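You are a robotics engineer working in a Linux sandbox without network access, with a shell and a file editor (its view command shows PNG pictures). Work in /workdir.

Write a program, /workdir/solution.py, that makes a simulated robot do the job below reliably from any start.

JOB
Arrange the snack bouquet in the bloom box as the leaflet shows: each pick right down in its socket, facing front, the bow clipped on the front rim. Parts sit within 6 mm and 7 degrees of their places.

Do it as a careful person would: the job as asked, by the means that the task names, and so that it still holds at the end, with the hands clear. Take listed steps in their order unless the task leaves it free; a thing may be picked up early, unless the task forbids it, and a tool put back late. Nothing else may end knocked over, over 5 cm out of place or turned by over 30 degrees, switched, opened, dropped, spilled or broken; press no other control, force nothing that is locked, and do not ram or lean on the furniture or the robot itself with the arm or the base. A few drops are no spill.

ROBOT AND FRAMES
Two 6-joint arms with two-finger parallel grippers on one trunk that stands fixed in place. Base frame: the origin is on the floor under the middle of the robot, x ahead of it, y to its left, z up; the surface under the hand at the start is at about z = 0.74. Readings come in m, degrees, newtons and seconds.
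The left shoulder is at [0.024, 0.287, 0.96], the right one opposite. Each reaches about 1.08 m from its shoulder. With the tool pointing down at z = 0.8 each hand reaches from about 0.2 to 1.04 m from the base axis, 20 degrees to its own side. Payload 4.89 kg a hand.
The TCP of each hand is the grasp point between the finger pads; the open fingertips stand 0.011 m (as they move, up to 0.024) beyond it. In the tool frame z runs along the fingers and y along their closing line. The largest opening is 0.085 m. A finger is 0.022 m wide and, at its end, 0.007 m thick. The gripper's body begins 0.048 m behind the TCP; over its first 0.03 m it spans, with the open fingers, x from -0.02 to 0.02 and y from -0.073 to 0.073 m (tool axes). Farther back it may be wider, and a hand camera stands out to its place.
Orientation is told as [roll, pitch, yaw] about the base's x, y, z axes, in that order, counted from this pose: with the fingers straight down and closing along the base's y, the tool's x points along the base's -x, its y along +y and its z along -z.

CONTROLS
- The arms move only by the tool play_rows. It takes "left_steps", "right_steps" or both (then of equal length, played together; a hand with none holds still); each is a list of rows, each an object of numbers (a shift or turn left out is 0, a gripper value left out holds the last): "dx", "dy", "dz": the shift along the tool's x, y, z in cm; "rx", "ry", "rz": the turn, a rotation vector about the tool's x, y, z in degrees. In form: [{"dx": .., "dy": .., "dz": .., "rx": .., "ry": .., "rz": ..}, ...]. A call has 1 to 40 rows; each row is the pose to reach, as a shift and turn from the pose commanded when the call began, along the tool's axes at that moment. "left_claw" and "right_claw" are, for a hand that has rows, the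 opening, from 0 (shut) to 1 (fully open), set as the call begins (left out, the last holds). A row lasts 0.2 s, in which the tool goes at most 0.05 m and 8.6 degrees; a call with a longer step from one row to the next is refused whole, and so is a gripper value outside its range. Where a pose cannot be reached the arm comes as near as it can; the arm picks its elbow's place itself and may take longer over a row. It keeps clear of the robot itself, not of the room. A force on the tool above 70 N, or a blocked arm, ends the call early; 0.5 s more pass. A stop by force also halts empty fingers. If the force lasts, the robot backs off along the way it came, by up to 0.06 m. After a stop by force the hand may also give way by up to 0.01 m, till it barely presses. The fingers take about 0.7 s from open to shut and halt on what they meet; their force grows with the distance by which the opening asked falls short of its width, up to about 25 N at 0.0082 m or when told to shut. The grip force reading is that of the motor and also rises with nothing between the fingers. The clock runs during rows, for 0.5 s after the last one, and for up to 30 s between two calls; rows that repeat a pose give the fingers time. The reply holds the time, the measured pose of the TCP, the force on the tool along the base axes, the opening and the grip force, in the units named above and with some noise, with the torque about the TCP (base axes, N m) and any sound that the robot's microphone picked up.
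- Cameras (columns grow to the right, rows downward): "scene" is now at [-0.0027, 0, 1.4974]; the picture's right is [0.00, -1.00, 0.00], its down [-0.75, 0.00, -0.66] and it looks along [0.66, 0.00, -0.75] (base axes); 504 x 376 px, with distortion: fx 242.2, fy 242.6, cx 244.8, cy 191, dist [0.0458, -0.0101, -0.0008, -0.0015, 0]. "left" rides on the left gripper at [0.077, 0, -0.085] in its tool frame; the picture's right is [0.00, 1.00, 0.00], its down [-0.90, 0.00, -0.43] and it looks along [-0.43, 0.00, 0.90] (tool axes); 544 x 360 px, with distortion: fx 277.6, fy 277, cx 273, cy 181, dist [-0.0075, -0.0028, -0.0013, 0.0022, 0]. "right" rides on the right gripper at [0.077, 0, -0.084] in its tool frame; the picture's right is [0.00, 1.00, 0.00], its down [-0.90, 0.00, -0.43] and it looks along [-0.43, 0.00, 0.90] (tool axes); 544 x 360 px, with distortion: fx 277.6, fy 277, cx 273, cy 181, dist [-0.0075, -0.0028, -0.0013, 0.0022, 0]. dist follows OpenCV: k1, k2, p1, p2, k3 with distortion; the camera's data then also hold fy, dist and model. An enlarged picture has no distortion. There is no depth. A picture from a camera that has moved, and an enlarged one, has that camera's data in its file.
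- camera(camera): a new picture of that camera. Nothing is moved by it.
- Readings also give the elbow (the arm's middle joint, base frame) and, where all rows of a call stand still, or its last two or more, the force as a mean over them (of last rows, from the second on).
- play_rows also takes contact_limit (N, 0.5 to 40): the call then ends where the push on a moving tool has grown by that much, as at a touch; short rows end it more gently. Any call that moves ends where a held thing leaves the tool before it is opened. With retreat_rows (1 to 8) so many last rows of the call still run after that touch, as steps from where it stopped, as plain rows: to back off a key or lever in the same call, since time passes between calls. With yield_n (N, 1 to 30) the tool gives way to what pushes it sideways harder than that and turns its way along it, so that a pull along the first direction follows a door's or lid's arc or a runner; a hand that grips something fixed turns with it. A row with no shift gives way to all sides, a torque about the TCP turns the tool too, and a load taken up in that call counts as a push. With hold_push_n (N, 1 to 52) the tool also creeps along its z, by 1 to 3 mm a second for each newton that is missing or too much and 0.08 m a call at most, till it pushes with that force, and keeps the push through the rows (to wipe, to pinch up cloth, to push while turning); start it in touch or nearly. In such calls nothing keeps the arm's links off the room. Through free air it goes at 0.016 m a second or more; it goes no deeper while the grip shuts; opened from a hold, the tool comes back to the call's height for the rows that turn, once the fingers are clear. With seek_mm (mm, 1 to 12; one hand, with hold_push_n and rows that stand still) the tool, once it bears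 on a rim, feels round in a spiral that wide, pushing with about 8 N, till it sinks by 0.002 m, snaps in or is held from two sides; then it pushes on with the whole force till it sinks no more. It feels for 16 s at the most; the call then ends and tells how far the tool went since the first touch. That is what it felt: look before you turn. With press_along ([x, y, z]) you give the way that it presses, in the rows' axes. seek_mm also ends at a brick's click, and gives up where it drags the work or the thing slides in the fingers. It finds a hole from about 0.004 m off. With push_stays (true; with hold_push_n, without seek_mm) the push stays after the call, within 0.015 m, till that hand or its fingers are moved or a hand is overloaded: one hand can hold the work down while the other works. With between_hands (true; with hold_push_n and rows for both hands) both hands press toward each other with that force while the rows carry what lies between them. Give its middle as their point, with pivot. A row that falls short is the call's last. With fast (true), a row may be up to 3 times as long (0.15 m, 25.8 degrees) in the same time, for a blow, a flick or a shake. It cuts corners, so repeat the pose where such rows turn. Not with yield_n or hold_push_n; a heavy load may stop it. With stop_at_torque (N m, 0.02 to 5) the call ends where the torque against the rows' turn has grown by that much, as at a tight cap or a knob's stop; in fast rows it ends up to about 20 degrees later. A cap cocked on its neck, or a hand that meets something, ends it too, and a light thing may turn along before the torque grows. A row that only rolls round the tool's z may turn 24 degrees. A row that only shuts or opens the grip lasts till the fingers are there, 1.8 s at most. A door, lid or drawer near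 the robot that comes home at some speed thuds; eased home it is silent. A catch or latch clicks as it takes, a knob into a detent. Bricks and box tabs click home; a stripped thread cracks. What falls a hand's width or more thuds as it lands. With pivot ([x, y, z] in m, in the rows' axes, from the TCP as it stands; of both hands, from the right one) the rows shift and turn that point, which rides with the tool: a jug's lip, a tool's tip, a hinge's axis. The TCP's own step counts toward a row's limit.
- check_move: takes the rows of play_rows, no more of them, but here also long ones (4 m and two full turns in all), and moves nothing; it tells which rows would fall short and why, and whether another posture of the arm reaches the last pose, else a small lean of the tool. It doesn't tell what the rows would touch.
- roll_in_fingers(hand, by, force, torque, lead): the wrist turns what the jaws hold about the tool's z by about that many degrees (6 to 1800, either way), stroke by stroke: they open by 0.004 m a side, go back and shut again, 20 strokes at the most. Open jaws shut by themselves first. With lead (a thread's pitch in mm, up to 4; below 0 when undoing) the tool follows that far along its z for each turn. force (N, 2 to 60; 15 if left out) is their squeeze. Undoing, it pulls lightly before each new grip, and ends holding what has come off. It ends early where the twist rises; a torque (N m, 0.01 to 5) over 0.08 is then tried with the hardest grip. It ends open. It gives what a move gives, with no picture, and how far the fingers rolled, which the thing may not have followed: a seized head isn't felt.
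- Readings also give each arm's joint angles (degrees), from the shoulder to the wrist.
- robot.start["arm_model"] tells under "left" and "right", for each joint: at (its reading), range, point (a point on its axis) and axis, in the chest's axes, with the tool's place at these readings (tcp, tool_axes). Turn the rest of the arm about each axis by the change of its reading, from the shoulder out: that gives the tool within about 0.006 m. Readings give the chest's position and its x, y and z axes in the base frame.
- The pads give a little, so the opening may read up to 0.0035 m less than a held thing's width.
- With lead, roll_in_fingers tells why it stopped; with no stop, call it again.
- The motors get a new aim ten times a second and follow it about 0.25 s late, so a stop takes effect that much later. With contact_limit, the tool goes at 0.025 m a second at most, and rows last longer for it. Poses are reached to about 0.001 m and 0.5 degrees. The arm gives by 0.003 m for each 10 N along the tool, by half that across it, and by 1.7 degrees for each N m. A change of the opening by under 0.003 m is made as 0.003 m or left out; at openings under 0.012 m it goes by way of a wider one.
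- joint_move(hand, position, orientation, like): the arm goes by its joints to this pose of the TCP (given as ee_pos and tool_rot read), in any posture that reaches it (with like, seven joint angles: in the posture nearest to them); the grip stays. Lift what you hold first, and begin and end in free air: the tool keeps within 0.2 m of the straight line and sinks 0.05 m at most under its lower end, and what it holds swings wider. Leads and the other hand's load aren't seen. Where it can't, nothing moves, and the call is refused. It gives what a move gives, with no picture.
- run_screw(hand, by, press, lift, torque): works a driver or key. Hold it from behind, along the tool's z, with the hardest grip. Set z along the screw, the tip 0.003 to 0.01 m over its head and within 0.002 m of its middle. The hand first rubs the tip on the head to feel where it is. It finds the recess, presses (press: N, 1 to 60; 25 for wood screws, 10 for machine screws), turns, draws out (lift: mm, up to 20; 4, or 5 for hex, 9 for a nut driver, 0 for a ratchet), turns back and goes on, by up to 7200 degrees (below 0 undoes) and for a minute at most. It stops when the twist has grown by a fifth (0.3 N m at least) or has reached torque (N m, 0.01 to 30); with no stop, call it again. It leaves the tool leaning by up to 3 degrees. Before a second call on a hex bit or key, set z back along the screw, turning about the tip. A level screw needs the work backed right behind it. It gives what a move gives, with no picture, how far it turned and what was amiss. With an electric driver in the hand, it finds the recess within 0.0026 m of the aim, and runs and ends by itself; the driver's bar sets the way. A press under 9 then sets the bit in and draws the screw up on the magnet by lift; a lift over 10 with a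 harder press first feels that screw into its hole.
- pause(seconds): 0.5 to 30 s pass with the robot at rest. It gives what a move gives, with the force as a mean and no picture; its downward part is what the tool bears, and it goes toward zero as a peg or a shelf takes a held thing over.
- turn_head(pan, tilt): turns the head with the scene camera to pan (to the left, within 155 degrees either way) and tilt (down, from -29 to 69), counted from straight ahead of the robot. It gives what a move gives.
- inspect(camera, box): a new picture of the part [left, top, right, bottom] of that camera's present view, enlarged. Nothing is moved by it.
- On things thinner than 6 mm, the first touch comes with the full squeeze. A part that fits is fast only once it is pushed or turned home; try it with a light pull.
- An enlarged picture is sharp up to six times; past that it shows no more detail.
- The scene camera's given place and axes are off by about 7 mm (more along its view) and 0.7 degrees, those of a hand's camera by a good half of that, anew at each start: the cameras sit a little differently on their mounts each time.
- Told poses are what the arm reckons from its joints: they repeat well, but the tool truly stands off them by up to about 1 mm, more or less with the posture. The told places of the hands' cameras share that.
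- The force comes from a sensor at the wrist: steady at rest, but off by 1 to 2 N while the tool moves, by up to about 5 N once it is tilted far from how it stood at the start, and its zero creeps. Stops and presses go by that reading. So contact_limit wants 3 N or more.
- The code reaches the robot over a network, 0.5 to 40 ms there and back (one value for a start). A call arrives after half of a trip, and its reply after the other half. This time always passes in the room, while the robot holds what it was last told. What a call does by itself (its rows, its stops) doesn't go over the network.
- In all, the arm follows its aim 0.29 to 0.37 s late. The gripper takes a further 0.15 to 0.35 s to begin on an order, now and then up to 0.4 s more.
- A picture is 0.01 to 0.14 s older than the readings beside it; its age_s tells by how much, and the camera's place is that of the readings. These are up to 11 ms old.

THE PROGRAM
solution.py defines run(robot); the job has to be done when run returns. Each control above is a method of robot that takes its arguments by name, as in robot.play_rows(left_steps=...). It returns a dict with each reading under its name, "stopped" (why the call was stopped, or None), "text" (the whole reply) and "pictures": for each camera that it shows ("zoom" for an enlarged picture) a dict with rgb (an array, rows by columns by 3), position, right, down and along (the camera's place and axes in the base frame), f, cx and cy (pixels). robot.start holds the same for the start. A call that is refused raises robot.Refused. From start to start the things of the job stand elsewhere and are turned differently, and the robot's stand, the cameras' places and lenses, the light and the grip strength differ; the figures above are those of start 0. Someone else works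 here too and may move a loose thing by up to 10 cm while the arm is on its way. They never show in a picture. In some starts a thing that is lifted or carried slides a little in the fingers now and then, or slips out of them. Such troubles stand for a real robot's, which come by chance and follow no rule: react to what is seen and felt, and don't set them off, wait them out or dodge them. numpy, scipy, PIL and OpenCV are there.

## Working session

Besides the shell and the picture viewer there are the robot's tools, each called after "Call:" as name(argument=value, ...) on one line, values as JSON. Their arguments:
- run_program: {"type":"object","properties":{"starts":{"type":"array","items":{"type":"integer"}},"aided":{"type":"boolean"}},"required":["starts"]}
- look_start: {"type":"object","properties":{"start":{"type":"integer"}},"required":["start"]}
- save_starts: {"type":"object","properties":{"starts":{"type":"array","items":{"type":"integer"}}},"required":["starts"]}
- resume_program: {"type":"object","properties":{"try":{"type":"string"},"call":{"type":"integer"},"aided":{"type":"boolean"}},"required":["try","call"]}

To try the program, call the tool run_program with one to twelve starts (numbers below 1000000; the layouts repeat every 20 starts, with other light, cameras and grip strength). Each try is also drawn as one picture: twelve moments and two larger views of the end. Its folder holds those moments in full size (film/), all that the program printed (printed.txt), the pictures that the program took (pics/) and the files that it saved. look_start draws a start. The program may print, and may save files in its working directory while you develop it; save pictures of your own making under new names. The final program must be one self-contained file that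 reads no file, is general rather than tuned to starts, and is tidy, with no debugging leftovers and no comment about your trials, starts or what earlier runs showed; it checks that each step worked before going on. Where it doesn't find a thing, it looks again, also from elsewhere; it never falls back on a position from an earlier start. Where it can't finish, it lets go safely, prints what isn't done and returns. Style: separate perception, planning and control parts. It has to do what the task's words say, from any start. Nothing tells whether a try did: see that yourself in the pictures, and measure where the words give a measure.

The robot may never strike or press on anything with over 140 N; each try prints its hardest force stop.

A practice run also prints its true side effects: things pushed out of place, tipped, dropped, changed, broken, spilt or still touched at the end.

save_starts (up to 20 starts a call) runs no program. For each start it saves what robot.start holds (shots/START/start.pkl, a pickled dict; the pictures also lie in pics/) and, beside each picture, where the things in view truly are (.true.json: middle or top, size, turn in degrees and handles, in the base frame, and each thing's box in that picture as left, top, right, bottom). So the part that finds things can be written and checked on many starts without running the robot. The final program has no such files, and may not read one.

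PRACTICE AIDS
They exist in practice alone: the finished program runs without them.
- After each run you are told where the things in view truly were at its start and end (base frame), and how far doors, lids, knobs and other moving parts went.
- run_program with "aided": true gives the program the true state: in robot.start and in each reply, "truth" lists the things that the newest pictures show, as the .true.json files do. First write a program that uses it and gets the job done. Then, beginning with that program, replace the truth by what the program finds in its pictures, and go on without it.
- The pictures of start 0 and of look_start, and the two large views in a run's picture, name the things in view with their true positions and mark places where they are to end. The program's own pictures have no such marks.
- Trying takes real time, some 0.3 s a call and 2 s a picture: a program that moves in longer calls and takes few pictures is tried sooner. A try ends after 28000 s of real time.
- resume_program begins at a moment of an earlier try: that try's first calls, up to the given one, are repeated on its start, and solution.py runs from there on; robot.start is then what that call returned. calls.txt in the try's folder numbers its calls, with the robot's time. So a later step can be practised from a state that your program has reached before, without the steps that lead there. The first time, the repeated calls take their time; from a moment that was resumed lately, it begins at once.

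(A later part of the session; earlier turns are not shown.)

```bash
cd /workdir && wc -l src/* && cat build.sh && cat dev/ed.py && cat src/50_control*
```

```text
   171 src/10_geometry.py
   253 src/20_models.py
   419 src/30_perception.py
   435 src/40_planning.py
   745 src/50_control.py
  2023 total
#!/bin/bash
# build.sh [dev main file]: without argument the final program
cd /workdir
if [ -z "$1" ]; then cat src/*.py > solution.py; else cat src/*.py dev/hooks.py dev/$1.py > solution.py; fi
python3 dev/names.py; python3 -c "import ast;ast.parse(open('solution.py').read())"; wc -l solution.py
G,M,P,L,C=['/workdir/src/%s.py'%n for n in('10_geometry','20_models','30_perception','40_planning','50_control')]
H='/workdir/dev/hooks.py'
def sub(f,a,b):
    s=open(f).read();assert s.count(a)==1,(f,s.count(a),a);open(f,'w').write(s.replace(a,b))
def swap(f,start,end,new):
    s=open(f).read();a=s.index(start);b=s.index(end,a+1) if end else len(s);open(f,'w').write(s[:a]+new+s[b:])


# ======================================================================================
# Control
# ======================================================================================

ROW_KEYS = "dx", "dy", "dz", "rx", "ry", "rz"
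TOUCH, FIRM = 4.0, 35.0  # newtons
EMPTY = 0.3 * MM  # shut fingers with nothing between them read less
TRIES = 8
NUDGES = np.array([(0, 0), (0, 0), (0, 1.5), (0, -1.5), (1.5, 0), (-1.5, 0)]) * MM


class Moved(Trouble):
    """The box or a rack is not where it was."""

    def __init__(self, stand):
        super().__init__(f"the {stand.model.name} is not where it was")
        self.stand = stand


class Eye(Camera):
    """A camera of the robot."""

    def __init__(self, robot, name):
        super().__init__()
        self.robot, self.name = robot, name
        picture = robot.start["pictures"][name]
        self.f, self.centre = picture["f"], np.array([picture["cx"], picture["cy"]])
        self.size = np.array(picture["rgb"].shape[1::-1])
        self.balanced(picture["rgb"])

    def view(self, directions, known, slack=0.4 * MM):
        """An enlarged picture that takes in the directions, which are given in the camera's frame."""
        pixels = np.clip(self.f * directions[:, :2] / np.maximum(directions[:, 2:], 0.01) + self.centre, 0, self.size)
        size = self.size * np.clip((np.ptp(pixels, axis=0) / self.size).max(), 0.2, 1)
        corner = np.clip((pixels.min(0) + pixels.max(0) - size) / 2, 0, self.size - size)
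        reply = self.robot.inspect(camera=self.name, box=[int(round(v)) for v in (*corner, *corner + size)])
        return View(reply["pictures"]["zoom"], self, known, slack)


class Hand:
    """One arm with its gripper and camera."""

    def __init__(self, robot, side):
        self.robot, self.side, self.arm, self.eye = robot, side, Arm(side), Eye(robot, side)
        self.home, self.trail = shift(0.4, 0.62 * self.arm.sign, 1.12) @ DOWN, []
        self.read(robot.start)

    def read(self, reply):
        axes = Rotation.from_euler("xyz", reply[f"{self.side}_tool_rot"], degrees=True).as_matrix()
        self.pose = pose(reply[f"{self.side}_ee_pos"], axes) @ DOWN
        self.gap = reply[f"{self.side}_finger_gap"]

    def solids(self, tool=None, gap=None):
        tool = self.pose if tool is None else tool
        links = self.arm.links.at(self.arm.frames(np.nan_to_num(self.arm.joints(tool)))[:4])
        return links + gripper(self.gap if gap is None else gap).at(tool)

    def view(self, points, margin, known, slack=0.4 * MM):
        local = apply(inv(self.pose @ CAMERA @ self.eye.mount), points)
        return self.eye.view((local[:, None] + CORNERS * (margin, margin, 0)).reshape(-1, 3), known, slack)

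    def play(self, tools, **options):
        """Go through the tool poses, a row for each; True if a touch has ended the move."""
        steps = untwist(inv(self.pose) @ tools) * np.repeat((100, 180 / np.pi), 3)
        rows = [dict(zip(ROW_KEYS, step)) for step in steps.tolist()]
        try:
            reply = self.robot.play_rows(**{f"{self.side}_steps": rows + rows[-1:]}, **options)
        except self.robot.Refused as refusal:
            raise Trouble(str(refusal)) from refusal
        self.read(reply)
        why = reply["stopped"]
        if why and "as much as was asked" not in why:
            raise Trouble(why)
        return bool(why)

    def fingers(self, gap):
        self.play(np.repeat(self.pose[None], 3, 0), **{f"{self.side}_claw": min(gap / FULL_GAP, 1.0)})

    def is_empty(self):
        self.fingers(0)
        return self.gap < EMPTY

    def swing(self, q, pace):
        """Go straight in the joints, easing off and on."""
        start = self.arm.joints(self.pose)
        self.trail.append(start)
        tools = self.arm.tool(np.linspace(start, q, 41))
        length, angle = apart(tools[:-1], tools[1:])
        rows = 40 * max(length.max() / 0.042, angle.max() / 7.6) / pace
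        calls = int(rows // 35) + 1
        speeds = np.convolve(np.ones(int(rows / calls) + 1), np.ones(3))
        for call in range(calls):
            self.play(self.arm.tool(start + np.outer(call + speeds.cumsum() / speeds.sum(), q - start) / calls))

    def line(self, tool):
        self.play(between(self.pose, tool))

    def feel(self, tool, step, force=TOUCH):
        """Go straight and slowly; True if a touch has ended the move."""
        return self.play(between(self.pose, tool, step), contact_limit=force)

    def force(self):
        reply = self.robot.pause(seconds=1.5)
        self.read(reply)
        return np.array(reply[f"{self.side}_contact_force"])

    def bear_down(self, force):
        """Press straight down from where the tool touches."""
        self.play(np.repeat(self.pose[None], 20, 0), hold_push_n=force, press_along=(-self.pose[2, :3]).tolist())

    def is_caught(self, free):
        """Whether what is held resists a light pull; free is the force on it in free air."""
        slack = 0
        while slack < 4:
            push = (self.force() - free) @ UP
            if push < -1.5:
                return True
            slack += 1 if push < 1 else 0.3
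            self.line(pose(UP * (1 + max(push, 0) / 4) * MM) @ self.pose)
        return False

    def settle(self, tool):
        """Take out what is left of the error at a pose."""
        for _ in range(2):
            distance, angle = apart(self.pose, tool)
            if distance > 0.3 * MM or angle > 0.12:
                self.line(tool)


class Job:
    def __init__(self, robot):
        self.robot, self.head = robot, Eye(robot, "scene")
        self.hands = [Hand(robot, "left"), Hand(robot, "right")]
        self.world = World(self.hands)
        self.surfaces = []

    # ---- moving ----

    def move(self, hand, tool, first=True):
        """Take the hand to a pose, round all that is known; the other hand makes way if it has to."""
        world, other = self.world, self.world.other(hand)
        route = plan_route(world, hand, tool, [(0.15, 120), (0.1, 300)])
        if route is None and first and not world.load(other):
            with contextlib.suppress(Trouble):
                self.move(other, other.home, first=False)
        if route is None:
            route = plan_route(world, hand, tool, [(0.1, 300), (0.05, 400), (0.0, 400)])
        if route is None:
            raise NoWay(f"no free way for the {hand.side} hand")
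        for q in route[1:]:
            hand.swing(q, 0.8 if world.load(hand) else 1.0)
        if apart(hand.pose, tool)[0] > 0.005:
            raise Trouble(f"the {hand.side} hand did not get where it was sent")

    def rest(self, hand):
        if apart(hand.pose, hand.home)[0] > 0.01:
            self.move(hand, hand.home)

    def open_to(self, hand, gap):
        """Set the opening of an empty hand, where its fingers have room for that."""
        if abs(gap - hand.gap) > 0.002:
            mover = self.world.mover(hand, gap, load=jaws(max(gap, hand.gap)))
            if mover.room(hand.arm.joints(hand.pose[None]), 0.01)[0] < 0.004:
                self.rest(hand)
            hand.fingers(gap)

    def arms(self):
        return join(hand.solids() for hand in self.hands).grown(0.0015)

    def nearest_hand(self, place):
        free = [hand for hand in self.hands if not self.world.load(hand)]
        return min(free, key=lambda hand: np.linalg.norm(hand.arm.base[:2, 3] - place[:2]))

    # ---- looking ----

    def look_round(self, hand, points, margin, known, count, tilts, distances, screen=Solids()):
        """Pictures of the points from several sides, past the screen and what is known to stand round them."""
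        world = self.world
        if not world.load(world.other(hand)):
            self.rest(world.other(hand))
        self.open_to(hand, FULL_GAP)
        views = []
        for tool in viewpoints(world.as_it_is(hand), points, known + screen + world.clutter, count, tilts, distances):
            self.move(hand, tool)
            views.append(hand.view(points, margin, known + self.arms()))
        if len(views) < 2:
            raise Trouble("no place to look from")
        return views

    def overview(self, pan, tilt):
        self.robot.turn_head(pan=pan, tilt=tilt)
        return self.head.view(CORNERS[1::2] * (0.6, 0.4, 1), self.arms())

    def find_stands(self):
        """Where the box and the racks stand, roughly."""
        world, places = self.world, on_table(np.arange(0.3, 1.1, 0.008), np.arange(-0.7, 0.7, 0.008))
        stands = [Thing(BOX, np.eye(4))] + [Thing(model, np.eye(4)) for model, _ in RACKS]
        parts = [Thing(kind, seat, rack) for rack, (_, seats) in zip(stands[1:], RACKS) for kind, seat in seats]
        wanted = list(stands)
        for pan, tilt in ((0, 50), (22, 50), (-22, 50), (0, 40), (0, 62)):
            view = self.overview(pan, tilt)
            for stand in list(wanted):
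                stand.local, score = find_stand([view], stand.model, [p for p in parts if p.carrier is stand], places)
                if score > 0.1:
                    wanted.remove(stand)
            if not wanted:
                world.box, world.racks, world.parts = stands[0], stands[1:], parts
                return
        raise Trouble(f"the {wanted[0].model.name} is not to be seen")

    def find_room(self):
        self.world.bare = bare_places(self.overview(0, 60), self.world.things(*self.hands))

    def scan(self, rack):
        """Three pictures a little apart, for what else stands round the rack and the box."""
        hand, behind = self.nearest_hand(rack.pose[:3, 3]), rack.pose[:3, 1]
        target = (rack.pose + self.world.box.pose)[:3, 3] / 2 + 0.1 * behind + 0.12 * UP
        heading = np.degrees(np.arctan2(behind[1], behind[0]))
        tools = sights(target, heading + np.array([0, -20, 20]), (45, 35), (0.5, 0.56))
        tools = tools[:, None] @ CAMERA @ placed(np.array([(0, 0, 0), (0.04, 0, 0), (0, -0.04, 0)])) @ inv(CAMERA)
        cost = self.world.carrier(hand).strain(tools, 0.02, 0.04) + 0.1 * np.arange(len(tools))
        views = []
        for tool in tools[cost.argmin()]:
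            self.move(hand, tool)
            views.append(hand.eye.view(CORNERS[1::2], self.arms()))
        self.surfaces.append((views[0], surface_points(views)))
        self.rest(hand)

    def map_clutter(self, tolerance):
        points = np.concatenate([apply(view.pose, local) for view, local in self.surfaces])
        points = points[points[:, 2] > TABLE + 0.035]
        beside = self.world.things(*self.hands).distance(points * (1, 1, 0) + UP * TABLE) > tolerance
        self.world.clutter = columns_under(points[beside])

    def calibrate(self, hand):
        """How the hand's camera sits on its mount, and where the box stands, from all round the box."""
        box = self.world.box
        for _ in range(2):
            views = self.look_round(hand, apply(box.pose, ring(95, 56, 60)), 0.03,
                                    self.world.things(box, *self.hands), 6, (10, 25, 40), (0.24, 0.3, 0.36))
            guess, _ = find_stand(views, BOX, [], around(box.pose[:3, 3], 0.12, 0.008))
            found = fit(views, BOX.solids, guess, spread_of(0.01, 3) * LEVEL, 0.008, spread_of(0.005, 0.4))
            box.local = found.pose
            if found.share > 0.55:
                hand.eye.mount = hand.eye.mount @ found.mount
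                return
        raise Trouble("the box does not look as it should")

    def examine(self, rack):
        """Where a rack stands, from close by."""
        points = apply(rack.pose, ring(83, 110, 30))
        views = self.look_round(self.nearest_hand(rack.pose[:3, 3]), points, 0.1, Solids(), 3, (25, 40), (0.36, 0.42))
        self.locate(rack, views, 0.04)

    def search_for(self, stand, views, radius):
        heading = np.degrees(np.arctan2(stand.pose[1, 0], stand.pose[0, 0]))
        return find_stand(views, stand.model, self.world.load(stand), around(stand.pose[:3, 3], radius, 0.008),
                          heading + np.arange(-48, 49, 4))

    def locate(self, stand, views, radius):
        """Set the pose of the box or a rack from pictures; with a radius, it is first searched for that far.

        False if the pictures take in too little of it.
        """
        guess = self.search_for(stand, views, radius)[0] if radius else stand.pose
        solids = stand.model.solids + self.world.cargo(stand).grown(0.002).blank()
        found = fit(views, solids, guess, spread_of(0.003, 1) * LEVEL, 0.004 if radius else 0.002)
        if found.visible < 40 and not radius:
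            return False
        if found.share < 0.4:
            raise Moved(stand)
        stand.local = found.pose
        return True

    def lose(self, part):
        self.world.missing.append((part.model, apply(part.pose, (0, 0, 0))))
        self.world.parts.remove(part)

    def regain(self, kind, place):
        """Enter a missing part at the place where it has been found."""
        world, part = self.world, Thing(kind, place)
        del world.missing[np.argmin([np.linalg.norm(tip - place[:3, 3]) if model is kind else np.inf
                                     for model, tip in world.missing])]
        world.parts.append(part)
        tops = world.clutter.poses[:, :3, 3] + world.clutter.halves * UP
        world.clutter = world.clutter[part.solids().distance(tops) > 0.02]
        return part

    def spot(self, views, kind, place, radius, *without):
        """The pose of a part that the pictures show lying near the place, or None."""
        world = self.world
        alike = join(part.solids() for part in world.parts if part not in without) + world.things().only("socket", "holder")
        views = [view.masked(alike.grown(0.002)) for view in views]
        found, score = find_bow(views, place, radius) if kind is BOW else find_loose(views, kind, place, radius)
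        return found if score > 0.15 else None

    def survey(self):
        for hand in self.hands:
            self.rest(hand)
        self.find_stands()
        self.find_room()
        self.surfaces = []
        for rack in self.world.racks:
            self.scan(rack)
        self.map_clutter(0.04)
< truncated lines 326-426 >
...t in world.load(box) if part.home and part.model in dict(step)]
        points = np.vstack([apply(box.pose, ring(95, 56, 69))] + [signs_of(part) for part in parts])
        views = self.look_round(self.nearest_hand(box.pose[:3, 3]), points, 0.03, world.things(box, *self.hands), 4,
                                (35, 50), (0.34, 0.42), world.things(*parts, *self.hands))
        self.locate(box, views, 0)
        self.go_after([part for part in parts if presence(views, part, world.things(part, *self.hands)) < 0.6])

    def go_after(self, parts, moved=None):
        """Find parts that have got away, and the box or the rack that has been moved."""
        for part in parts:
            self.lose(part)
        tips = [part.pose[:3, 3] for part in parts]
        if moved:
            self.find_again(moved)
        for part, tip in zip(parts, tips):
            self.recover(part.model, tip)

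    # ---- handling ----

    def grasp(self, hand, part, grip, width, pinched=False):
        """From a little way off, close the fingers on a part; at its very end they may touch what it lies on."""
        goal = part.pose @ grip
        part.misses += 1
        if hand.feel(goal, 2 * MM):
            if apart(hand.pose, goal)[0] > 0.008:
                raise Trouble(f"the fingers met something on their way to the {part.model.name}")
            hand.line(hand.pose @ shift(z=fingertip(hand.gap) - fingertip(width)))
        hand.fingers(0)
        if not max(width - 0.008, EMPTY) < hand.gap < width + 0.006:
            raise Trouble(f"the fingers did not close on the {part.model.name}")
        part.pass_to(hand)
        part.misses, part.pinched = 0, pinched

    def take(self, hand, part, grip):
        """Take a part by its head, and draw it out of where it stands or leans."""
        stand, kind, axis = part.carrier, part.model, way_out(part.model, part.pose)
        self.rest(self.world.other(hand))
        if stand:
            self.open_to(hand, FULL_GAP)
            self.hover(hand, backed_off(part.pose @ grip, axis, LIFT), stand)
        self.open_to(hand, kind.opening)
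        self.move(hand, backed_off(part.pose @ grip, axis, LIFT))
        try:
            self.grasp(hand, part, grip, kind.thickness)
        except Trouble:
            gone = hand.gap < EMPTY
            self.withdraw(hand, kind.opening, axis)
            if stand:
                self.hover(hand, hand.pose, stand)
                if gone:
                    self.lose(part)
            raise
        hand.feel(pose(axis * LIFT) @ hand.pose, 4 * MM, 12)

    def pick_up(self, part, seat):
        """Lift a loose part: by its head if the fingers get round that well, or else with a pinch, for which it may
        first have to be drawn into the open."""
        world, kind = self.world, part.model
        for _ in range(3):
            found = self.study(kind, part.pose, part)
            if found is None:
                self.lose(part)
                raise Trouble(f"the {kind.name} is not where it lay")
            part.local = found
            cost, hand, grip = plan_fetch(world, part, seat)
            rescue = None if cost + 3 * part.misses < 8 else plan_rescue(world, part, seat)
            if rescue:
                return self.pinch(part, *rescue)
            drag = None if min(cost, abs(cost - DETOUR)) + 3 * part.misses < 14 else plan_drag(world, part)
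            if drag:
                self.drag(part, *drag)
            elif np.isfinite(cost):
                return self.take(hand, part, grip)
            else:
                break
        raise NoWay(f"no way to pick up the {kind.name} where it lies")

    def drag(self, part, hand, tool, step):
        self.rest(self.world.other(hand))
        self.open_to(hand, 0)
        self.move(hand, pose(UP * 0.03) @ tool)
        part.misses += 1
        if hand.feel(pose(UP * -0.015) @ tool, MM):
            hand.line(pose(UP * -MM) @ hand.pose)
            hand.feel(pose(step) @ hand.pose, 3 * MM, 10)
        hand.feel(pose(UP * 0.03) @ hand.pose, 4 * MM, 20)

    def pinch(self, part, hand, grip, width, opening):
        world, tool = self.world, part.pose @ grip
        self.rest(world.other(hand))
        self.open_to(hand, opening)
        self.move(hand, tool @ shift(z=-LIFT))
        view = hand.view(signs_of(part), 0.04, self.arms())
        if presence([view], part, world.things(part, *self.hands)) < 0.25 and not part.misses:
            part.misses += 1
            raise Trouble(f"the {part.model.name} is not where it lay")
        try:
            self.grasp(hand, part, grip, width, pinched=True)
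        except Trouble:
            self.withdraw(hand, opening, -tool[:3, 2])
            raise
        hand.feel(hand.pose @ shift(z=-LIFT), 3 * MM, 12)

    def hand_over(self, giver, part, seat):
        """Give a pinched part to the other hand, which takes it by its head."""
        world, kind, taker = self.world, part.model, self.world.other(giver)
        grips, costs = box_grips(world, taker, part, seat)
        _, place = plan_meeting(world, giver, kind, inv(part.local), grips, costs)
        if place is None or part.misses > 1:
            raise NoWay(f"no way to pass the {kind.name} from hand to hand")
        self.move(giver, place @ inv(part.local))
        if kind is not BOW:
            self.gauge(giver, part)
        cost, grip = plan_taking(world, giver, kind, giver.pose, part.pose, grips, costs)
        if np.isinf(cost):
            raise NoWay(f"the {kind.name} has slid too far in the fingers")
        self.open_to(taker, kind.opening)
        self.move(taker, backed_off(part.pose @ grip, part.pose[:3, 2], LIFT))
        try:
            self.grasp(taker, part, grip, kind.thickness)
        except Trouble:
            self.withdraw(taker, kind.opening, part.pose[:3, 2])
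            raise
        self.withdraw(giver, giver.gap + 0.02, -giver.pose[:3, 2])
        self.rest(giver)

    def push_in(self, hand, part, tool):
        """Push a pick from just over its socket right down; False if it stops short, or finds nothing that drags on it."""
        axis, halfway = part.pose[:3, 2], part.model.way_in[2][2, 3]

        def left():
            return (hand.pose - tool(0))[:3, 3] @ axis

        free = hand.force() @ axis
        if hand.feel(tool(halfway), MM, 10) and left() > halfway + 0.005:
            return False
        if hand.force() @ axis - free < 1.5:
            hand.feel(tool(halfway / 2), MM, 10)
            down = hand.force() @ axis
            hand.line(tool(left() + 0.005))
            if down - hand.force() @ axis < 1.5:
                return False
        for force, within in ((9, 0.0015), (16, 0.008), (28, 0.008)):
            hand.feel(tool(-0.009), MM, force)
            if left() < within:
                return True
        return False

    def clip_on(self, hand, part, tool):
        """Push the bow down on the rim as far as the grip holds; False if its clip does not take the rim."""
        free = hand.force()
        hand.feel(tool(part.model.way_in[2][2, 3]), MM, FIRM)
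        if not hand.is_caught(free):
            return False
        hand.feel(tool(-0.007), MM, FIRM)
        return True

    def press_home(self, bow, seat):
        """Press the bow right down on the rim with the shut fingertips, no harder than it takes."""
        box = self.world.box
        hand, press = plan_press(self.world, bow, seat)

        def tool(offset):
            return box.pose @ pose(offset) @ press

        self.open_to(hand, 0)
        self.hover(hand, tool(BEFORE_PRESS), box)
        self.move(hand, tool(BEFORE_PRESS))
        hand.feel(tool(BEFORE_PRESS * UP), 2 * MM, 6)
        for force in (15, 28, 40, 50):
            touched = hand.feel(tool(-0.022 * UP), MM, force if force <= 40 else TOUCH)
            if force > 40:
                hand.bear_down(force)
            left = (hand.pose - box.pose @ press)[2, 3]
            if left < 0.0025:
                break
        hand.feel(pose(UP * 0.008) @ hand.pose, 2 * MM, 40)
        hand.feel(tool(BEFORE_PRESS), 3 * MM, 20)
        if not touched or left < -0.006:
            self.go_after([bow])
        if not -0.006 <= left < 0.004:
            raise Trouble("the bow did not go home")
        bow.local, bow.home = seat, True

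    def set_in(self, hand, part, seat):
        """Take the held part to its seat and let it go there."""
        world, kind, box = self.world, part.model, self.world.box
        clear, over, _ = (shift(*NUDGES[part.misses % len(NUDGES)]) @ T for T in kind.way_in)

        def tool(offset):
            return box.pose @ seat @ offset @ inv(part.local)

        def lowered(height):
            return tool(shift(*over[:2, 3], height))

        self.move(hand, plan_station(world, hand, part, tool(clear)))
        self.gauge(hand, part)
        if np.isinf(world.mover(hand, hand.gap).strain(np.array([[tool(over), lowered(0)]]), -0.0035)):
            raise NoWay(f"no room to put the {kind.name} in as it is held")
        self.hover(hand, tool(clear), box)
        self.move(hand, tool(clear))
        self.watch(hand, box)
        blocked = all(hand.feel(tool(over), 2 * MM, force) for force in (TOUCH, 6)) and apart(hand.pose, tool(over))[0] > 0.003
        if not blocked:
            hand.settle(tool(over))
        if blocked or not (self.clip_on if kind is BOW else self.push_in)(hand, part, lowered):
            part.misses += 1
            if not blocked:
                hand.feel(tool(over), 2 * MM, 30)
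            hand.feel(tool(clear), 2 * MM, 10)
            raise Trouble(f"the {kind.name} did not go into its seat")
        part.carrier, part.home = box, kind is not BOW
        part.local = seat if part.home else seat @ shift(z=0.012)
        self.withdraw(hand, kind.opening, part.pose[:3, 2])

    def withdraw(self, hand, opening, up):
        """Open the fingers and draw them back."""
        hand.fingers(opening)
        hand.feel(backed_off(hand.pose, up, LIFT), 4 * MM, 6)

    def park(self, hand):
        """Take a hand out of the way; one that holds a part stays over the table."""
        if self.world.load(hand):
            place = self.world.bare[0] + (0, 0.1 * hand.arm.sign, hand.pose[2, 3] - TABLE)
            self.move(hand, above(self.world, hand, pose(place, hand.pose[:3, :3]), self.world.racks[1]))
        else:
            self.rest(hand)

    def lay_down(self, hand, part):
        """Lower a held part onto bare table and let it go."""
        tool = plan_laying(self.world, hand, part)
        self.move(hand, pose(UP * LIFT) @ tool)
        hand.feel(tool, 2 * MM)
        self.lose(part)
        self.withdraw(hand, hand.gap + 0.016, UP)

    # ---- the job ----

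    def held(self):
        return [part for hand in self.hands for part in self.world.load(hand)]

    def attempt(self, action, *arguments):
        """The trouble that an action meets, or None. After one, it is made sure of what is held and where things stand."""
        try:
            action(*arguments)
        except Trouble as trouble:
            print(f"Trouble: {trouble}.")
            with contextlib.suppress(Trouble):
                self.go_after([part for part in self.held() if part.carrier.is_empty()], getattr(trouble, "stand", None))
            return trouble
        return None

    def persist(self, action, *arguments):
        """Whether an action goes through within a few attempts."""
        return any(self.attempt(action, *arguments) is None for _ in range(3))

    def fetch(self, kind, seat, choice):
        """Get a part of the kind into a hand: first one that stands astray in the box, then from a rack, then a loose one."""
        world = self.world
        plans = [(*plan_fetch(world, part, seat), part) for part in world.waiting(kind) if part.carrier]
        plans = sorted((plan for plan in plans if np.isfinite(plan[0])), key=lambda p: (p[3].carrier is not world.box, p[0]))
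        plans = plans[:1] + [(0, None, None, part) for part in world.waiting(kind) if not part.carrier]
        if not plans:
            raise NoWay(f"no grip takes the {kind.name} to its place")
        _, hand, grip, part = plans[choice % len(plans)]
        if hand:
            self.take(hand, part, grip)
        else:
            self.pick_up(part, seat)

    def fill(self, kind, seat, choice):
        """Fill one seat, going on from where things stand."""
        for part in self.held():
            if part.model is not kind:
                self.lay_down(part.carrier, part)
        if not (self.held() or kind is BOW and self.world.waiting(BOW)[0].carrier is self.world.box):
            self.fetch(kind, seat, choice)
        for part in self.held():
            if part.pinched:
                self.hand_over(part.carrier, part, seat)
            self.set_in(part.carrier, part, seat)
        if kind is BOW:
            self.press_home(*self.world.waiting(BOW), seat)

    def empty_seats(self, step):
        return [(kind, seat) for kind, seat in step if not any(part.home and part.local is seat for part in self.world.parts)]

    def let_go(self):
        for _ in range(3):
            for part in self.held():
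                self.attempt(self.lay_down, part.carrier, part)

    def work_on(self, step, searching):
        """Fill a step's empty seats; picks that are not at hand are searched for, or else left for later."""
        for kind, seat in self.empty_seats(step):
            stuck = 0
            for choice in range(TRIES):
                if not self.empty_seats([(kind, seat)]) or not (self.world.waiting(kind) or searching and self.hunt(kind)):
                    break
                stuck = stuck + 1 if isinstance(self.attempt(self.fill, kind, seat, choice), NoWay) else 0
                if stuck > 1 and not self.held():
                    break
                if stuck > 1:
                    self.let_go()
                    stuck = 0
            self.let_go()

    def complete(self, step):
        self.work_on(step, searching=False)
        for _ in range(2):
            self.work_on(step, searching=True)
            self.persist(self.audit, step)
            if not self.empty_seats(step):
                break

    def arrange(self):
        """Do the steps in their order; then try once more what could not be done in its turn."""
        if self.persist(self.survey):
            for step in LEAFLET + LEAFLET:
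                if self.empty_seats(step):
                    self.complete(step)

    def finish(self):
        """Leave the hands empty and clear, and tell what is not done."""
        self.let_go()
        for hand in self.hands:
            self.attempt(self.rest, hand)
        for number, step in enumerate(LEAFLET, 1):
            for kind, _ in self.empty_seats(step):
                print(f"Not done: in step {number}, one {kind.name} is not in its place.")


def run(robot):
    job = Job(robot)
    try:
        job.arrange()
    finally:
        job.finish()
```

```bash
cd /workdir && sed -n 322,430p src/50_control.py
```

```text
            stand.local = found
        hand = self.nearest_hand(place)
        self.locate(stand, self.look_round(hand, stand.solids().corners(), 0.06, Solids(), 3, (15, 30), (0.42, 0.5)), 0.1)

    def watch(self, hand, stand):
        """Set the pose of the box or a rack from where the hand is; False if too little of it is in sight."""
        known = self.world.things(stand, *self.hands) + self.arms() + self.world.cargo(hand).at(hand.pose).grown(0.003)
        return self.locate(stand, [hand.view(stand.solids().corners(), 0.01, known)], 0)

    def hover(self, hand, tool, stand):
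        """Go high over a tool pose, and see from there that the box or the rack is in its place."""
        self.rest(self.world.other(hand))
        self.move(hand, above(self.world, hand, tool, stand))
        if not self.watch(hand, stand):
            self.find_again(stand)
            self.rest(self.world.other(hand))

    def hunt(self, kind):
        """Look for a missing part, where it was last and then all over the table; True if it is found."""
        world = self.world
        last = [np.array([*tip[:2], TABLE]) for model, tip in world.missing if model is kind]
        if not last:
            return False
        others = sorted(on_table((0.36, 0.56, 0.76), (-0.4, -0.2, 0, 0.2, 0.4)), key=lambda p: np.linalg.norm(p - last[-1]))
        for place in last[::-1] + [world.box.pose[:3, 3] + 0.04 * UP] + others:
            with contextlib.suppress(Trouble):
                views = self.look_round(self.nearest_hand(place), place + ring(70, 70, 5), 0.1, Solids(), 3,
                                        (25, 12, 45), (0.34, 0.42), world.things(*self.hands))
                found = self.spot(views, kind, place, 0.17)
                found = None if found is None else self.study(kind, found)
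                if found is not None:
                    self.regain(kind, found)
                    return True
        print(f"the {kind.name} is nowhere to be seen")
        return False

    def recover(self, kind, tip):
        """Find a part that has got away; a pick may have fallen into a socket, and stand there."""
        world = self.world
        near = [Thing(kind, seat, stand) for stand, seat in world.open_sockets()
                if kind is not BOW and np.linalg.norm((stand.pose @ seat)[:2, 3] - tip[:2]) < 0.05]
        if near:
            points, screen = np.vstack([signs_of(part) for part in near]), world.things(*self.hands)
            views = self.look_round(self.nearest_hand(tip), points, 0.025, Solids(), 3, (35, 50), (0.3, 0.36), screen)
            found = find_standing(views, kind, np.array([part.pose for part in near]), screen)
            if found is not None:
                self.regain(kind, found).pass_to(min(near, key=lambda part: apart(part.pose, found)[0]).carrier)
                return
        self.hunt(kind)

    def study(self, kind, guess, *without):
        """The pose of a loose part from close by, once two looks agree on it; None if it is not there."""
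        screen = self.world.things(*without, *self.hands)
        for _ in range(3):
            points = apply(guess, np.vstack([kind.foot, kind.head]))
            views = self.look_round(self.nearest_hand(points.mean(0)), points, 0.03, Solids(), 3,
                                    (38, 50, 26, 14), (0.24, 0.3, 0.36), screen)
            before, guess = guess, self.spot(views, kind, points.mean(0), 0.08, *without)
            if guess is None:
                break
            if kind is not BOW:
                solids = kind.solids + screen.grown(-0.001).at(inv(guess)).blank()
                found = fit(views, solids, guess, spread_of(0.003, (4, 4, 3)), 0.003, step=MM)
                guess = found.pose if found.share > 0.4 else guess
            distance, angle = apart(before, guess)
            if distance < 0.02 and angle < 60:
                return guess
        return None

    def gauge(self, hand, part):
        """Measure how the part sits in the fingers, with the cameras of both hands."""
        helper, kind = self.world.other(hand), part.model
        points, views = apply(part.pose, np.vstack([kind.foot, kind.head])), []
        for tool in gauge_views(self.world, hand, kind, hand.pose, part.pose)[1]:
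            self.move(helper, tool)
            views.append(helper.view(points, 0.02, self.arms(), MM))
        if len(views) < 2:
            raise NoWay(f"no room to look at the {kind.name} in the hand")
        found = find_held(views + [hand.view(points, 0.02, self.arms())], part, hand.pose, hand.gap)
        if found is None:
            raise NoWay(f"the {kind.name} is not to be seen in the hand")
        part.local = inv(hand.pose) @ found

    def audit(self, step):
        """Look from several sides at what a step has put in the box, and go after what does not stand there."""
        world, box = self.world, self.world.box
        parts = [part for part in world.load(box) if part.home and part.model in dict(step)]
        points = np.vstack([apply(box.pose, ring(95, 56, 69))] + [signs_of(part) for part in parts])
        views = self.look_round(self.nearest_hand(box.pose[:3, 3]), points, 0.03, world.things(box, *self.hands), 4,
                                (35, 50), (0.34, 0.42), world.things(*parts, *self.hands))
        self.locate(box, views, 0)
        self.go_after([part for part in parts if presence(views, part, world.things(part, *self.hands)) < 0.6])

    def go_after(self, parts, moved=None):
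        """Find parts that have got away, and the box or the rack that has been moved."""
        for part in parts:
            self.lose(part)
        tips = [part.pose[:3, 3] for part in parts]
        if moved:
            self.find_again(moved)
        for part, tip in zip(parts, tips):
            self.recover(part.model, tip)

    # ---- handling ----

    def grasp(self, hand, part, grip, width, pinched=False):
        """From a little way off, close the fingers on a part; at its very end they may touch what it lies on."""
        goal = part.pose @ grip
        part.misses += 1
```

```bash
cd /workdir && cat src/20_models.py
```

```text
# ======================================================================================
# Models: the things of the job and the robot (their figures are in millimetres)
# ======================================================================================

TABLE = 0.74


def spots(x, y, z):
    return np.array(list(itertools.product(np.atleast_1d(x), np.atleast_1d(y), np.atleast_1d(z))), float) * MM


def ring(x, y, z):
    """Points round a level rectangle."""
    along = np.linspace(-0.8, 0.8, 5)
    return np.concatenate([spots(x * along, (-y, y), z), spots((-x, x), y * along, z)])


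def circle(radius, y, z, count=8):
    """Points round the y axis, at the height z."""
    return apply(shift(z=z * MM) @ turn("y", np.arange(count) * 360 / count), spots(radius, y, 0))[:, 0]


def border(x, low, high):
    """Points round an upright card."""
    return np.vstack([spots((-x, x), -2, np.linspace(low, high, 7)[1:-1]), spots((-x / 2, x / 2), -2, (low, high))])


@dataclass(frozen=True, eq=False)
class Model:
    name: str
    solids: Solids
    pattern: list      # of (colour or colours from the front and the back, whether it is wanted there, points)


@dataclass(frozen=True, eq=False)
class Part(Model):
    head: np.ndarray   # points in the head
    foot: np.ndarray   # points in what goes into the seat
    signs: list        # the entries of a pattern that tell whether the part stands in a seat
    hold: np.ndarray   # the point that comes between the pads
    thickness: float   # in the grip
    opening: float     # of the fingers on their way to it
    way_in: tuple      # poses in the seat's frame: well clear of it, just over it, and halfway in


@dataclass(frozen=True, eq=False)
class Pick(Part):
    """A pick's origin is its tip; z runs to its head and its front looks along -y."""
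    colour: str        # of the stick
    bare: float        # length of the stick below the head


def make_pick(name, colour, body, front, marks, bare, stick, hold, thickness, opening):
    """A stick runs on behind the head; against yellow its edges can't be told, so there it is left out."""
    solids = block(3.5, 1.2, (0, 2), colour) + block(4, 1.5, (2, bare if front == "yellow" else stick), colour) + body
    shaft, both = np.linspace(4, bare - 4, 6), (colour, colour)
    spine = (front, colour), True, spots(0, 0, np.linspace(bare + 7, stick - 6, 8))
    pattern = [(both, True, spots((-1.5, 1.5), 0, shaft)), (both, False, spots((-8, 8), 0, shaft)),
               (both, False, spots((-2, 2), 0, (-5, -8, -11))), spine] + marks
    signs = [(both, True, spots(0, 0, np.linspace(31, bare - 3, 6))), spine]
    return Pick(name, solids, pattern, marks[0][2], spots(0, 0, np.linspace(0, bare, 8)), signs,
                np.array([0, *hold]) * MM, thickness * MM, opening * MM, (shift(z=0.05), shift(z=0.037), shift(z=0.014)),
                colour, bare * MM)


def make_daisy(name, petals):
    marks = [((petals, petals), True, circle(13, -8, 70, 12)[np.arange(12) != 3]), (("edge", "edge"), True, circle(16, -9, 70)),
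             (("pollen", "stem"), True, spots((-1, 1), -7, 70)), ((petals, "stem"), True, spots((-6, 6), -4, 70))]
    return make_pick(name, "stem", disc(21, (-14.5, -1.5), 70, ""), petals, marks, 49, 73, (-4, 73), 7, 30)


def make_card(name, body, front, inside, outline, *figures):
    return make_pick(name, "stick", body, front, [((front, "plain"), True, inside), (("edge", "edge"), True, outline)], *figures)


def make_packet(name, half, low, high, colours, *figures):
    marks = [(colours, True, spots(np.array([-0.75, 0.75]) * half, -6, np.linspace(low + 6, high - 6, 7))),
             (("edge", "edge"), True, border(half - 1, low, high) - (0, 4 * MM, 0))]
    return make_pick(name, "stick", block(half, (-12.5, -1.5), (low, high)), colours[0], marks, low, *figures)


PINK_DAISY, WHITE_DAISY = make_daisy("pink daisy", "petal"), make_daisy("white daisy", "plain")
OWL = make_card("owl", block(17.5, (-2.5, -1.5), (50, 144)), "ink", spots((-5, 7), -2, (57, 64, 71, 79, 86, 98, 104, 110, 137)),
                border(14.5, 50, 142), 50, 113, (-2, 133), 1, 24)
GREETING = make_card("greeting", disc(29.5, (-2.5, -1.5), 103, ""), "blue", spots((-16, 16), -2, (90, 103, 116)),
                     circle(28.5, -2, 103, 14), 73, 115, (-0.5, 117), 4, 22)
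MONEY = make_card("money", block(32.5, (-2.5, -1.5), (84, 236)), "note", spots((-20, 20), -2, (100, 140, 180, 220)),
                  border(32.5, 84, 236), 84, 198, (-2, 217), 1, 32)
COCONUT = make_packet("coconut", 19, 57, 162, ("wrapper", "wrapper"), 128, (-5.5, 137), 14, 28)
WAFER = make_packet("wafer", 32, 68, 185, ("yellow", "yellow"), 148, (-7, 172), 11, 28)


def make_bow():
    """The bow's origin lies in its clip's slot, where the rim ends up."""
    loops = [(shift(z=-17 * MM) @ turn("y", side * angle), length)
             for angle, length in ((27, 18), (72, 28), (108, 26)) for side in (-1, 1)]
    solids = (block(9, (-3.5, -1.8), (-26, 0), "clip") + block(9, (1.8, 3.7), (-16, 0), "clip")
              + block(9, (-3.5, 3.7), (0, 2.2), "clip") + join(block(5, (-14, -5.3), (0, length)).at(T) for T, length in loops))
    ends, beyond = (np.vstack([apply(T, spots((-3, 3), -10, length + more)) for T, length in loops]) for more in (-2.5, 4))
    pattern = [("clip", True, ends), ("clip", True, spots((-8, 8), 2.7, (-15, 1.2))), ("clip", True, spots((-8, 8), -2.6, (-25, 1.2))),
               ("clip", False, beyond[4:]), ("clip", False, np.vstack([spots((-7, 7), 8, 6), spots((-20, 20), -9, 3), spots(0, -9, -31)])),
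               (("edge", "clip"), True, circle(5, -15, -17)), (("yellow", "edge"), False, spots((-4, 4), 3.7, (-10, -5)))]
    head = spots((-20, -8, 0, 8, 20), -10, (-17, -11))
    return Part("bow", solids, pattern, head, spots((-8, 8), (-2, 3), (-16, -8, 0)), [("clip", True, head)],
                np.array([0, -5.5, -19]) * MM, 55 * MM, 72 * MM,
                (shift(0, -0.02, 0.021), shift(0, 0.0007, 0.02), shift(0, 0.0007, 0.004)))


BOW = make_bow()


def socket_at(x, row, lean):
    return shift(x * MM, (26 * row - 39) * MM, 37.7 * MM) @ turn("y", np.sign(x) * lean)


# The leaflet's steps: which pick goes where in the box, whose front looks along -y.
LEAFLET = [
    [(PINK_DAISY, socket_at(-58, 0, 20)), (WHITE_DAISY, socket_at(-20, 0, 6)),
     (WHITE_DAISY, socket_at(20, 0, 6)), (PINK_DAISY, socket_at(58, 0, 20))],
    [(OWL, socket_at(-45, 1, 16)), (GREETING, socket_at(0, 1, 0)), (OWL, socket_at(45, 1, 16))],
    [(WAFER, socket_at(-24, 2, 9)), (WAFER, socket_at(24, 2, 9)),
     (COCONUT, socket_at(-66, 2, 24)), (COCONUT, socket_at(66, 2, 24))],
    [(MONEY, socket_at(-46, 3, 18)), (MONEY, socket_at(0, 3, 0)), (MONEY, socket_at(46, 3, 18))],
    [(BOW, shift(0, -54.5 * MM, 68 * MM))],
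]
SOCKETS = [seat for step in LEAFLET[:-1] for _, seat in step]
BOX = Model(
    "bloom box",
    join(block(95, (53 * s, 56 * s), (36, 68), "box") + block((92 * s, 95 * s), 53, (36, 68), "box") for s in (-1, 1))
    + block(95, 56, (1, 35.9), "box") + block(95.3, 56.3, (0, 9)) + block(92, 53, (35, 36))
    + join(block(6.35, 3.7, (-4, 27.8), "socket").at(seat) for seat in SOCKETS),
    [("box", True, ring(93.5, 54.5, 60)), ("box", False, ring(70, 35, 66)), ("box", False, ring(112, 73, 0)),
     ("holder", True, np.concatenate([apply(seat, spots(0, 0, (16, 24))) for seat in SOCKETS]))])


def make_rack(name, columns):
    """A rack, and what stands in it from front to back in its left and right column."""
    places = [(kind, shift(x * MM, (60 * row - 90) * MM, (60.5 if kind is BOW else 16) * MM))
              for x, column in zip((-48, 48), columns) for row, kind in enumerate(column)]
    sockets = [seat for kind, seat in places if kind is not BOW]
    solids = block(84.2, 111.3, (0, 14), "wood") + join(block(6.3, 3.7, (-3, 18.5), "holder").at(s) for s in sockets)
    solids += join(block(15, 1.5, (-44, 0)).at(seat) for kind, seat in places if kind is BOW)
    pattern = [("wood", True, np.concatenate([ring(75, 102, 14), spots((-20, 20), (-60, 0, 60), 14)])),
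               ("wood", False, ring(97, 124, 7)),
               ("wood", False, np.concatenate([apply(seat, spots(0, 0, (4, 14))) for seat in sockets]))]
    return Model(name, solids, pattern), places


RACKS = [make_rack("flower rack", [(BOW, WHITE_DAISY, PINK_DAISY, OWL), (PINK_DAISY, WHITE_DAISY, GREETING, OWL)]),
         make_rack("snack rack", [(COCONUT, WAFER, MONEY, MONEY), (COCONUT, WAFER, MONEY)])]

FULL_GAP = 0.085
NUMB = 5 * MM  # the margin round the wrist, its camera and the links, whose touches are not felt
DOWN = turn("y", 180)
CAMERA = shift(0.0775, 0, -0.085) @ turn("y", -25.6) @ turn("z", 90)


def fingertip(gap):
    """How far the fingertips stand beyond the TCP."""
    return (np.sqrt(57.15 ** 2 - (gap / MM / 2 - 5) ** 2) - 32) * MM


def link(start, end, width, thickness):
    """A bar between two points of the tool's y-z plane."""
    dy, dz = np.subtract(end, start)
    bar = block(width, thickness, (0, np.hypot(dy, dz) + thickness))
    return bar.at(shift(0, start[0] * MM, start[1] * MM) @ turn("x", np.degrees(np.arctan2(-dy, dz))))


def gripper(gap):
    pad, tip = gap / MM / 2, fingertip(gap) / MM
    knuckle = np.interp(pad, (0, 15, 42.5), (56, 61, 65)), np.interp(pad, (0, 15, 42.5), (-62, -69, -85))
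    finger = (block(11, (pad, pad + 7), (tip - 8, tip)) + block(11, (pad, pad + 11), (tip - 22, tip - 8))
              + block(12, (pad, pad + 15), (tip - 48, tip - 22)) + link(knuckle, (pad + 22, tip - 46), 14, 7)
              + link((12.7, -77), (pad + 7.7, tip - 46), 19.5, 6) + link((31, -88), knuckle, 14, 8))
    numb = (block(42, 42, (-304, -76)) + block((-55, -30), 18, (-121, -84))
            + block((66, 100), 15, (-116, -82)) + block((37, 70), 8, (-130, -100)))
    return finger + finger.at(turn("z", 180)) + block(20, 44, (-101, -48)) + numb.grown(NUMB)


def jaws(gap):
    """The space between the pads."""
    return block(9, gap / MM / 2, fingertip(gap) / MM - np.array([35, 1]))


class Arm:
    """The kinematics of one arm."""
    UPPER, LOWER, INSET, WRIST, HAND = 0.425, 0.392, 0.134, 0.1, 0.242
    LOW, HIGH = np.array([-120, -45, 14, -50, 20, -171]), np.array([120, 105, 156, 215, 160, 171])

    def __init__(self, side):
        self.sign = 1 if side == "left" else -1
        self.base = shift(0.06, 0.42 * self.sign, 0.96)
        inward = -self.sign
        self.links = (block(62, (70 * inward, 205 * inward), (-62, 487)) + block(42, (-35 * inward, 49 * inward), (-50, 434))
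                      + block(42, (-56 * inward, 168 * inward), 42) + block((-52, 152), 42, 42)).grown(NUMB)

    def frames(self, q):
        """Poses of the four links and of the tool."""
        q, g = np.moveaxis(q, -1, 0), self.sign
        upper = self.base @ turn("z", -g * q[0]) @ turn("y", q[1])
        lower = upper @ shift(z=self.UPPER) @ turn("y", q[2])
        first = lower @ shift(z=self.LOWER) @ turn("y", -q[3])
        second = first @ shift(y=-g * self.INSET)
        tool = second @ shift(self.WRIST) @ turn("x", g * (q[4] - 90)) @ turn("z", g * q[5]) @ DOWN @ shift(z=self.HAND)
        return np.stack([upper, lower, first, second, tool], -3)

    def tool(self, q):
        return self.frames(q)[..., -1, :, :]

    def joints(self, T):
        """Joint angles for tool poses, elbow up; nan where they are out of reach."""
        g, x, z = self.sign, T[..., :3, 0], T[..., :3, 2]
        wrist = T[..., :3, 3] - self.HAND * z - self.base[:3, 3]
        with np.errstate(invalid="ignore"):
            heading = (np.arctan2(wrist[..., 1], wrist[..., 0])
                       + g * np.arcsin(self.INSET / np.hypot(wrist[..., 0], wrist[..., 1])))
            c, s = np.cos(heading), np.sin(heading)
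            pitch = np.arctan2(-z[..., 0] * c - z[..., 1] * s, -z[..., 2])
            w = np.stack([np.cos(pitch) * c, np.cos(pitch) * s, -np.sin(pitch)], -1)
            wrist = wrist - self.WRIST * w
            u, v = wrist[..., 0] * c + wrist[..., 1] * s, wrist[..., 2]
            stretch = (u * u + v * v - self.UPPER ** 2 - self.LOWER ** 2) / (2 * self.UPPER * self.LOWER)
            elbow = np.arccos(stretch - np.clip(stretch - 1, 0, 0.05))
            shoulder = np.arctan2(u, v) - np.arctan2(self.LOWER * np.sin(elbow), self.UPPER + self.LOWER * np.cos(elbow))
            sway = np.arccos(g * (z[..., 0] * s - z[..., 1] * c))
            roll = np.arctan2(g * (x * np.cross(z, w)).sum(-1), -(x * w).sum(-1))
        return np.degrees(np.stack([-g * heading, shoulder, elbow, shoulder + elbow - pitch, sway, roll], -1))

    def allows(self, q):
        return ((q >= self.LOW) & (q <= self.HIGH)).all(-1)


class Thing:
    """A model at its place: on the table, or riding on a carrier (a rack, the box or a hand)."""

    def __init__(self, model, local, carrier=None):
        self.model, self.local, self.carrier = model, local, carrier
        self.misses = 0       # how often the fingers have missed it, or it has missed its seat
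        self.pinched = False  # it is held in a way that does not take it to its seat
        self.home = False     # it is right down in its seat

    @property
    def pose(self):
        return self.local if self.carrier is None else self.carrier.pose @ self.local

    def solids(self):
        return self.model.solids.at(self.pose)

    def pass_to(self, carrier):
        self.local, self.carrier = self.pose if carrier is None else inv(carrier.pose) @ self.pose, carrier
```

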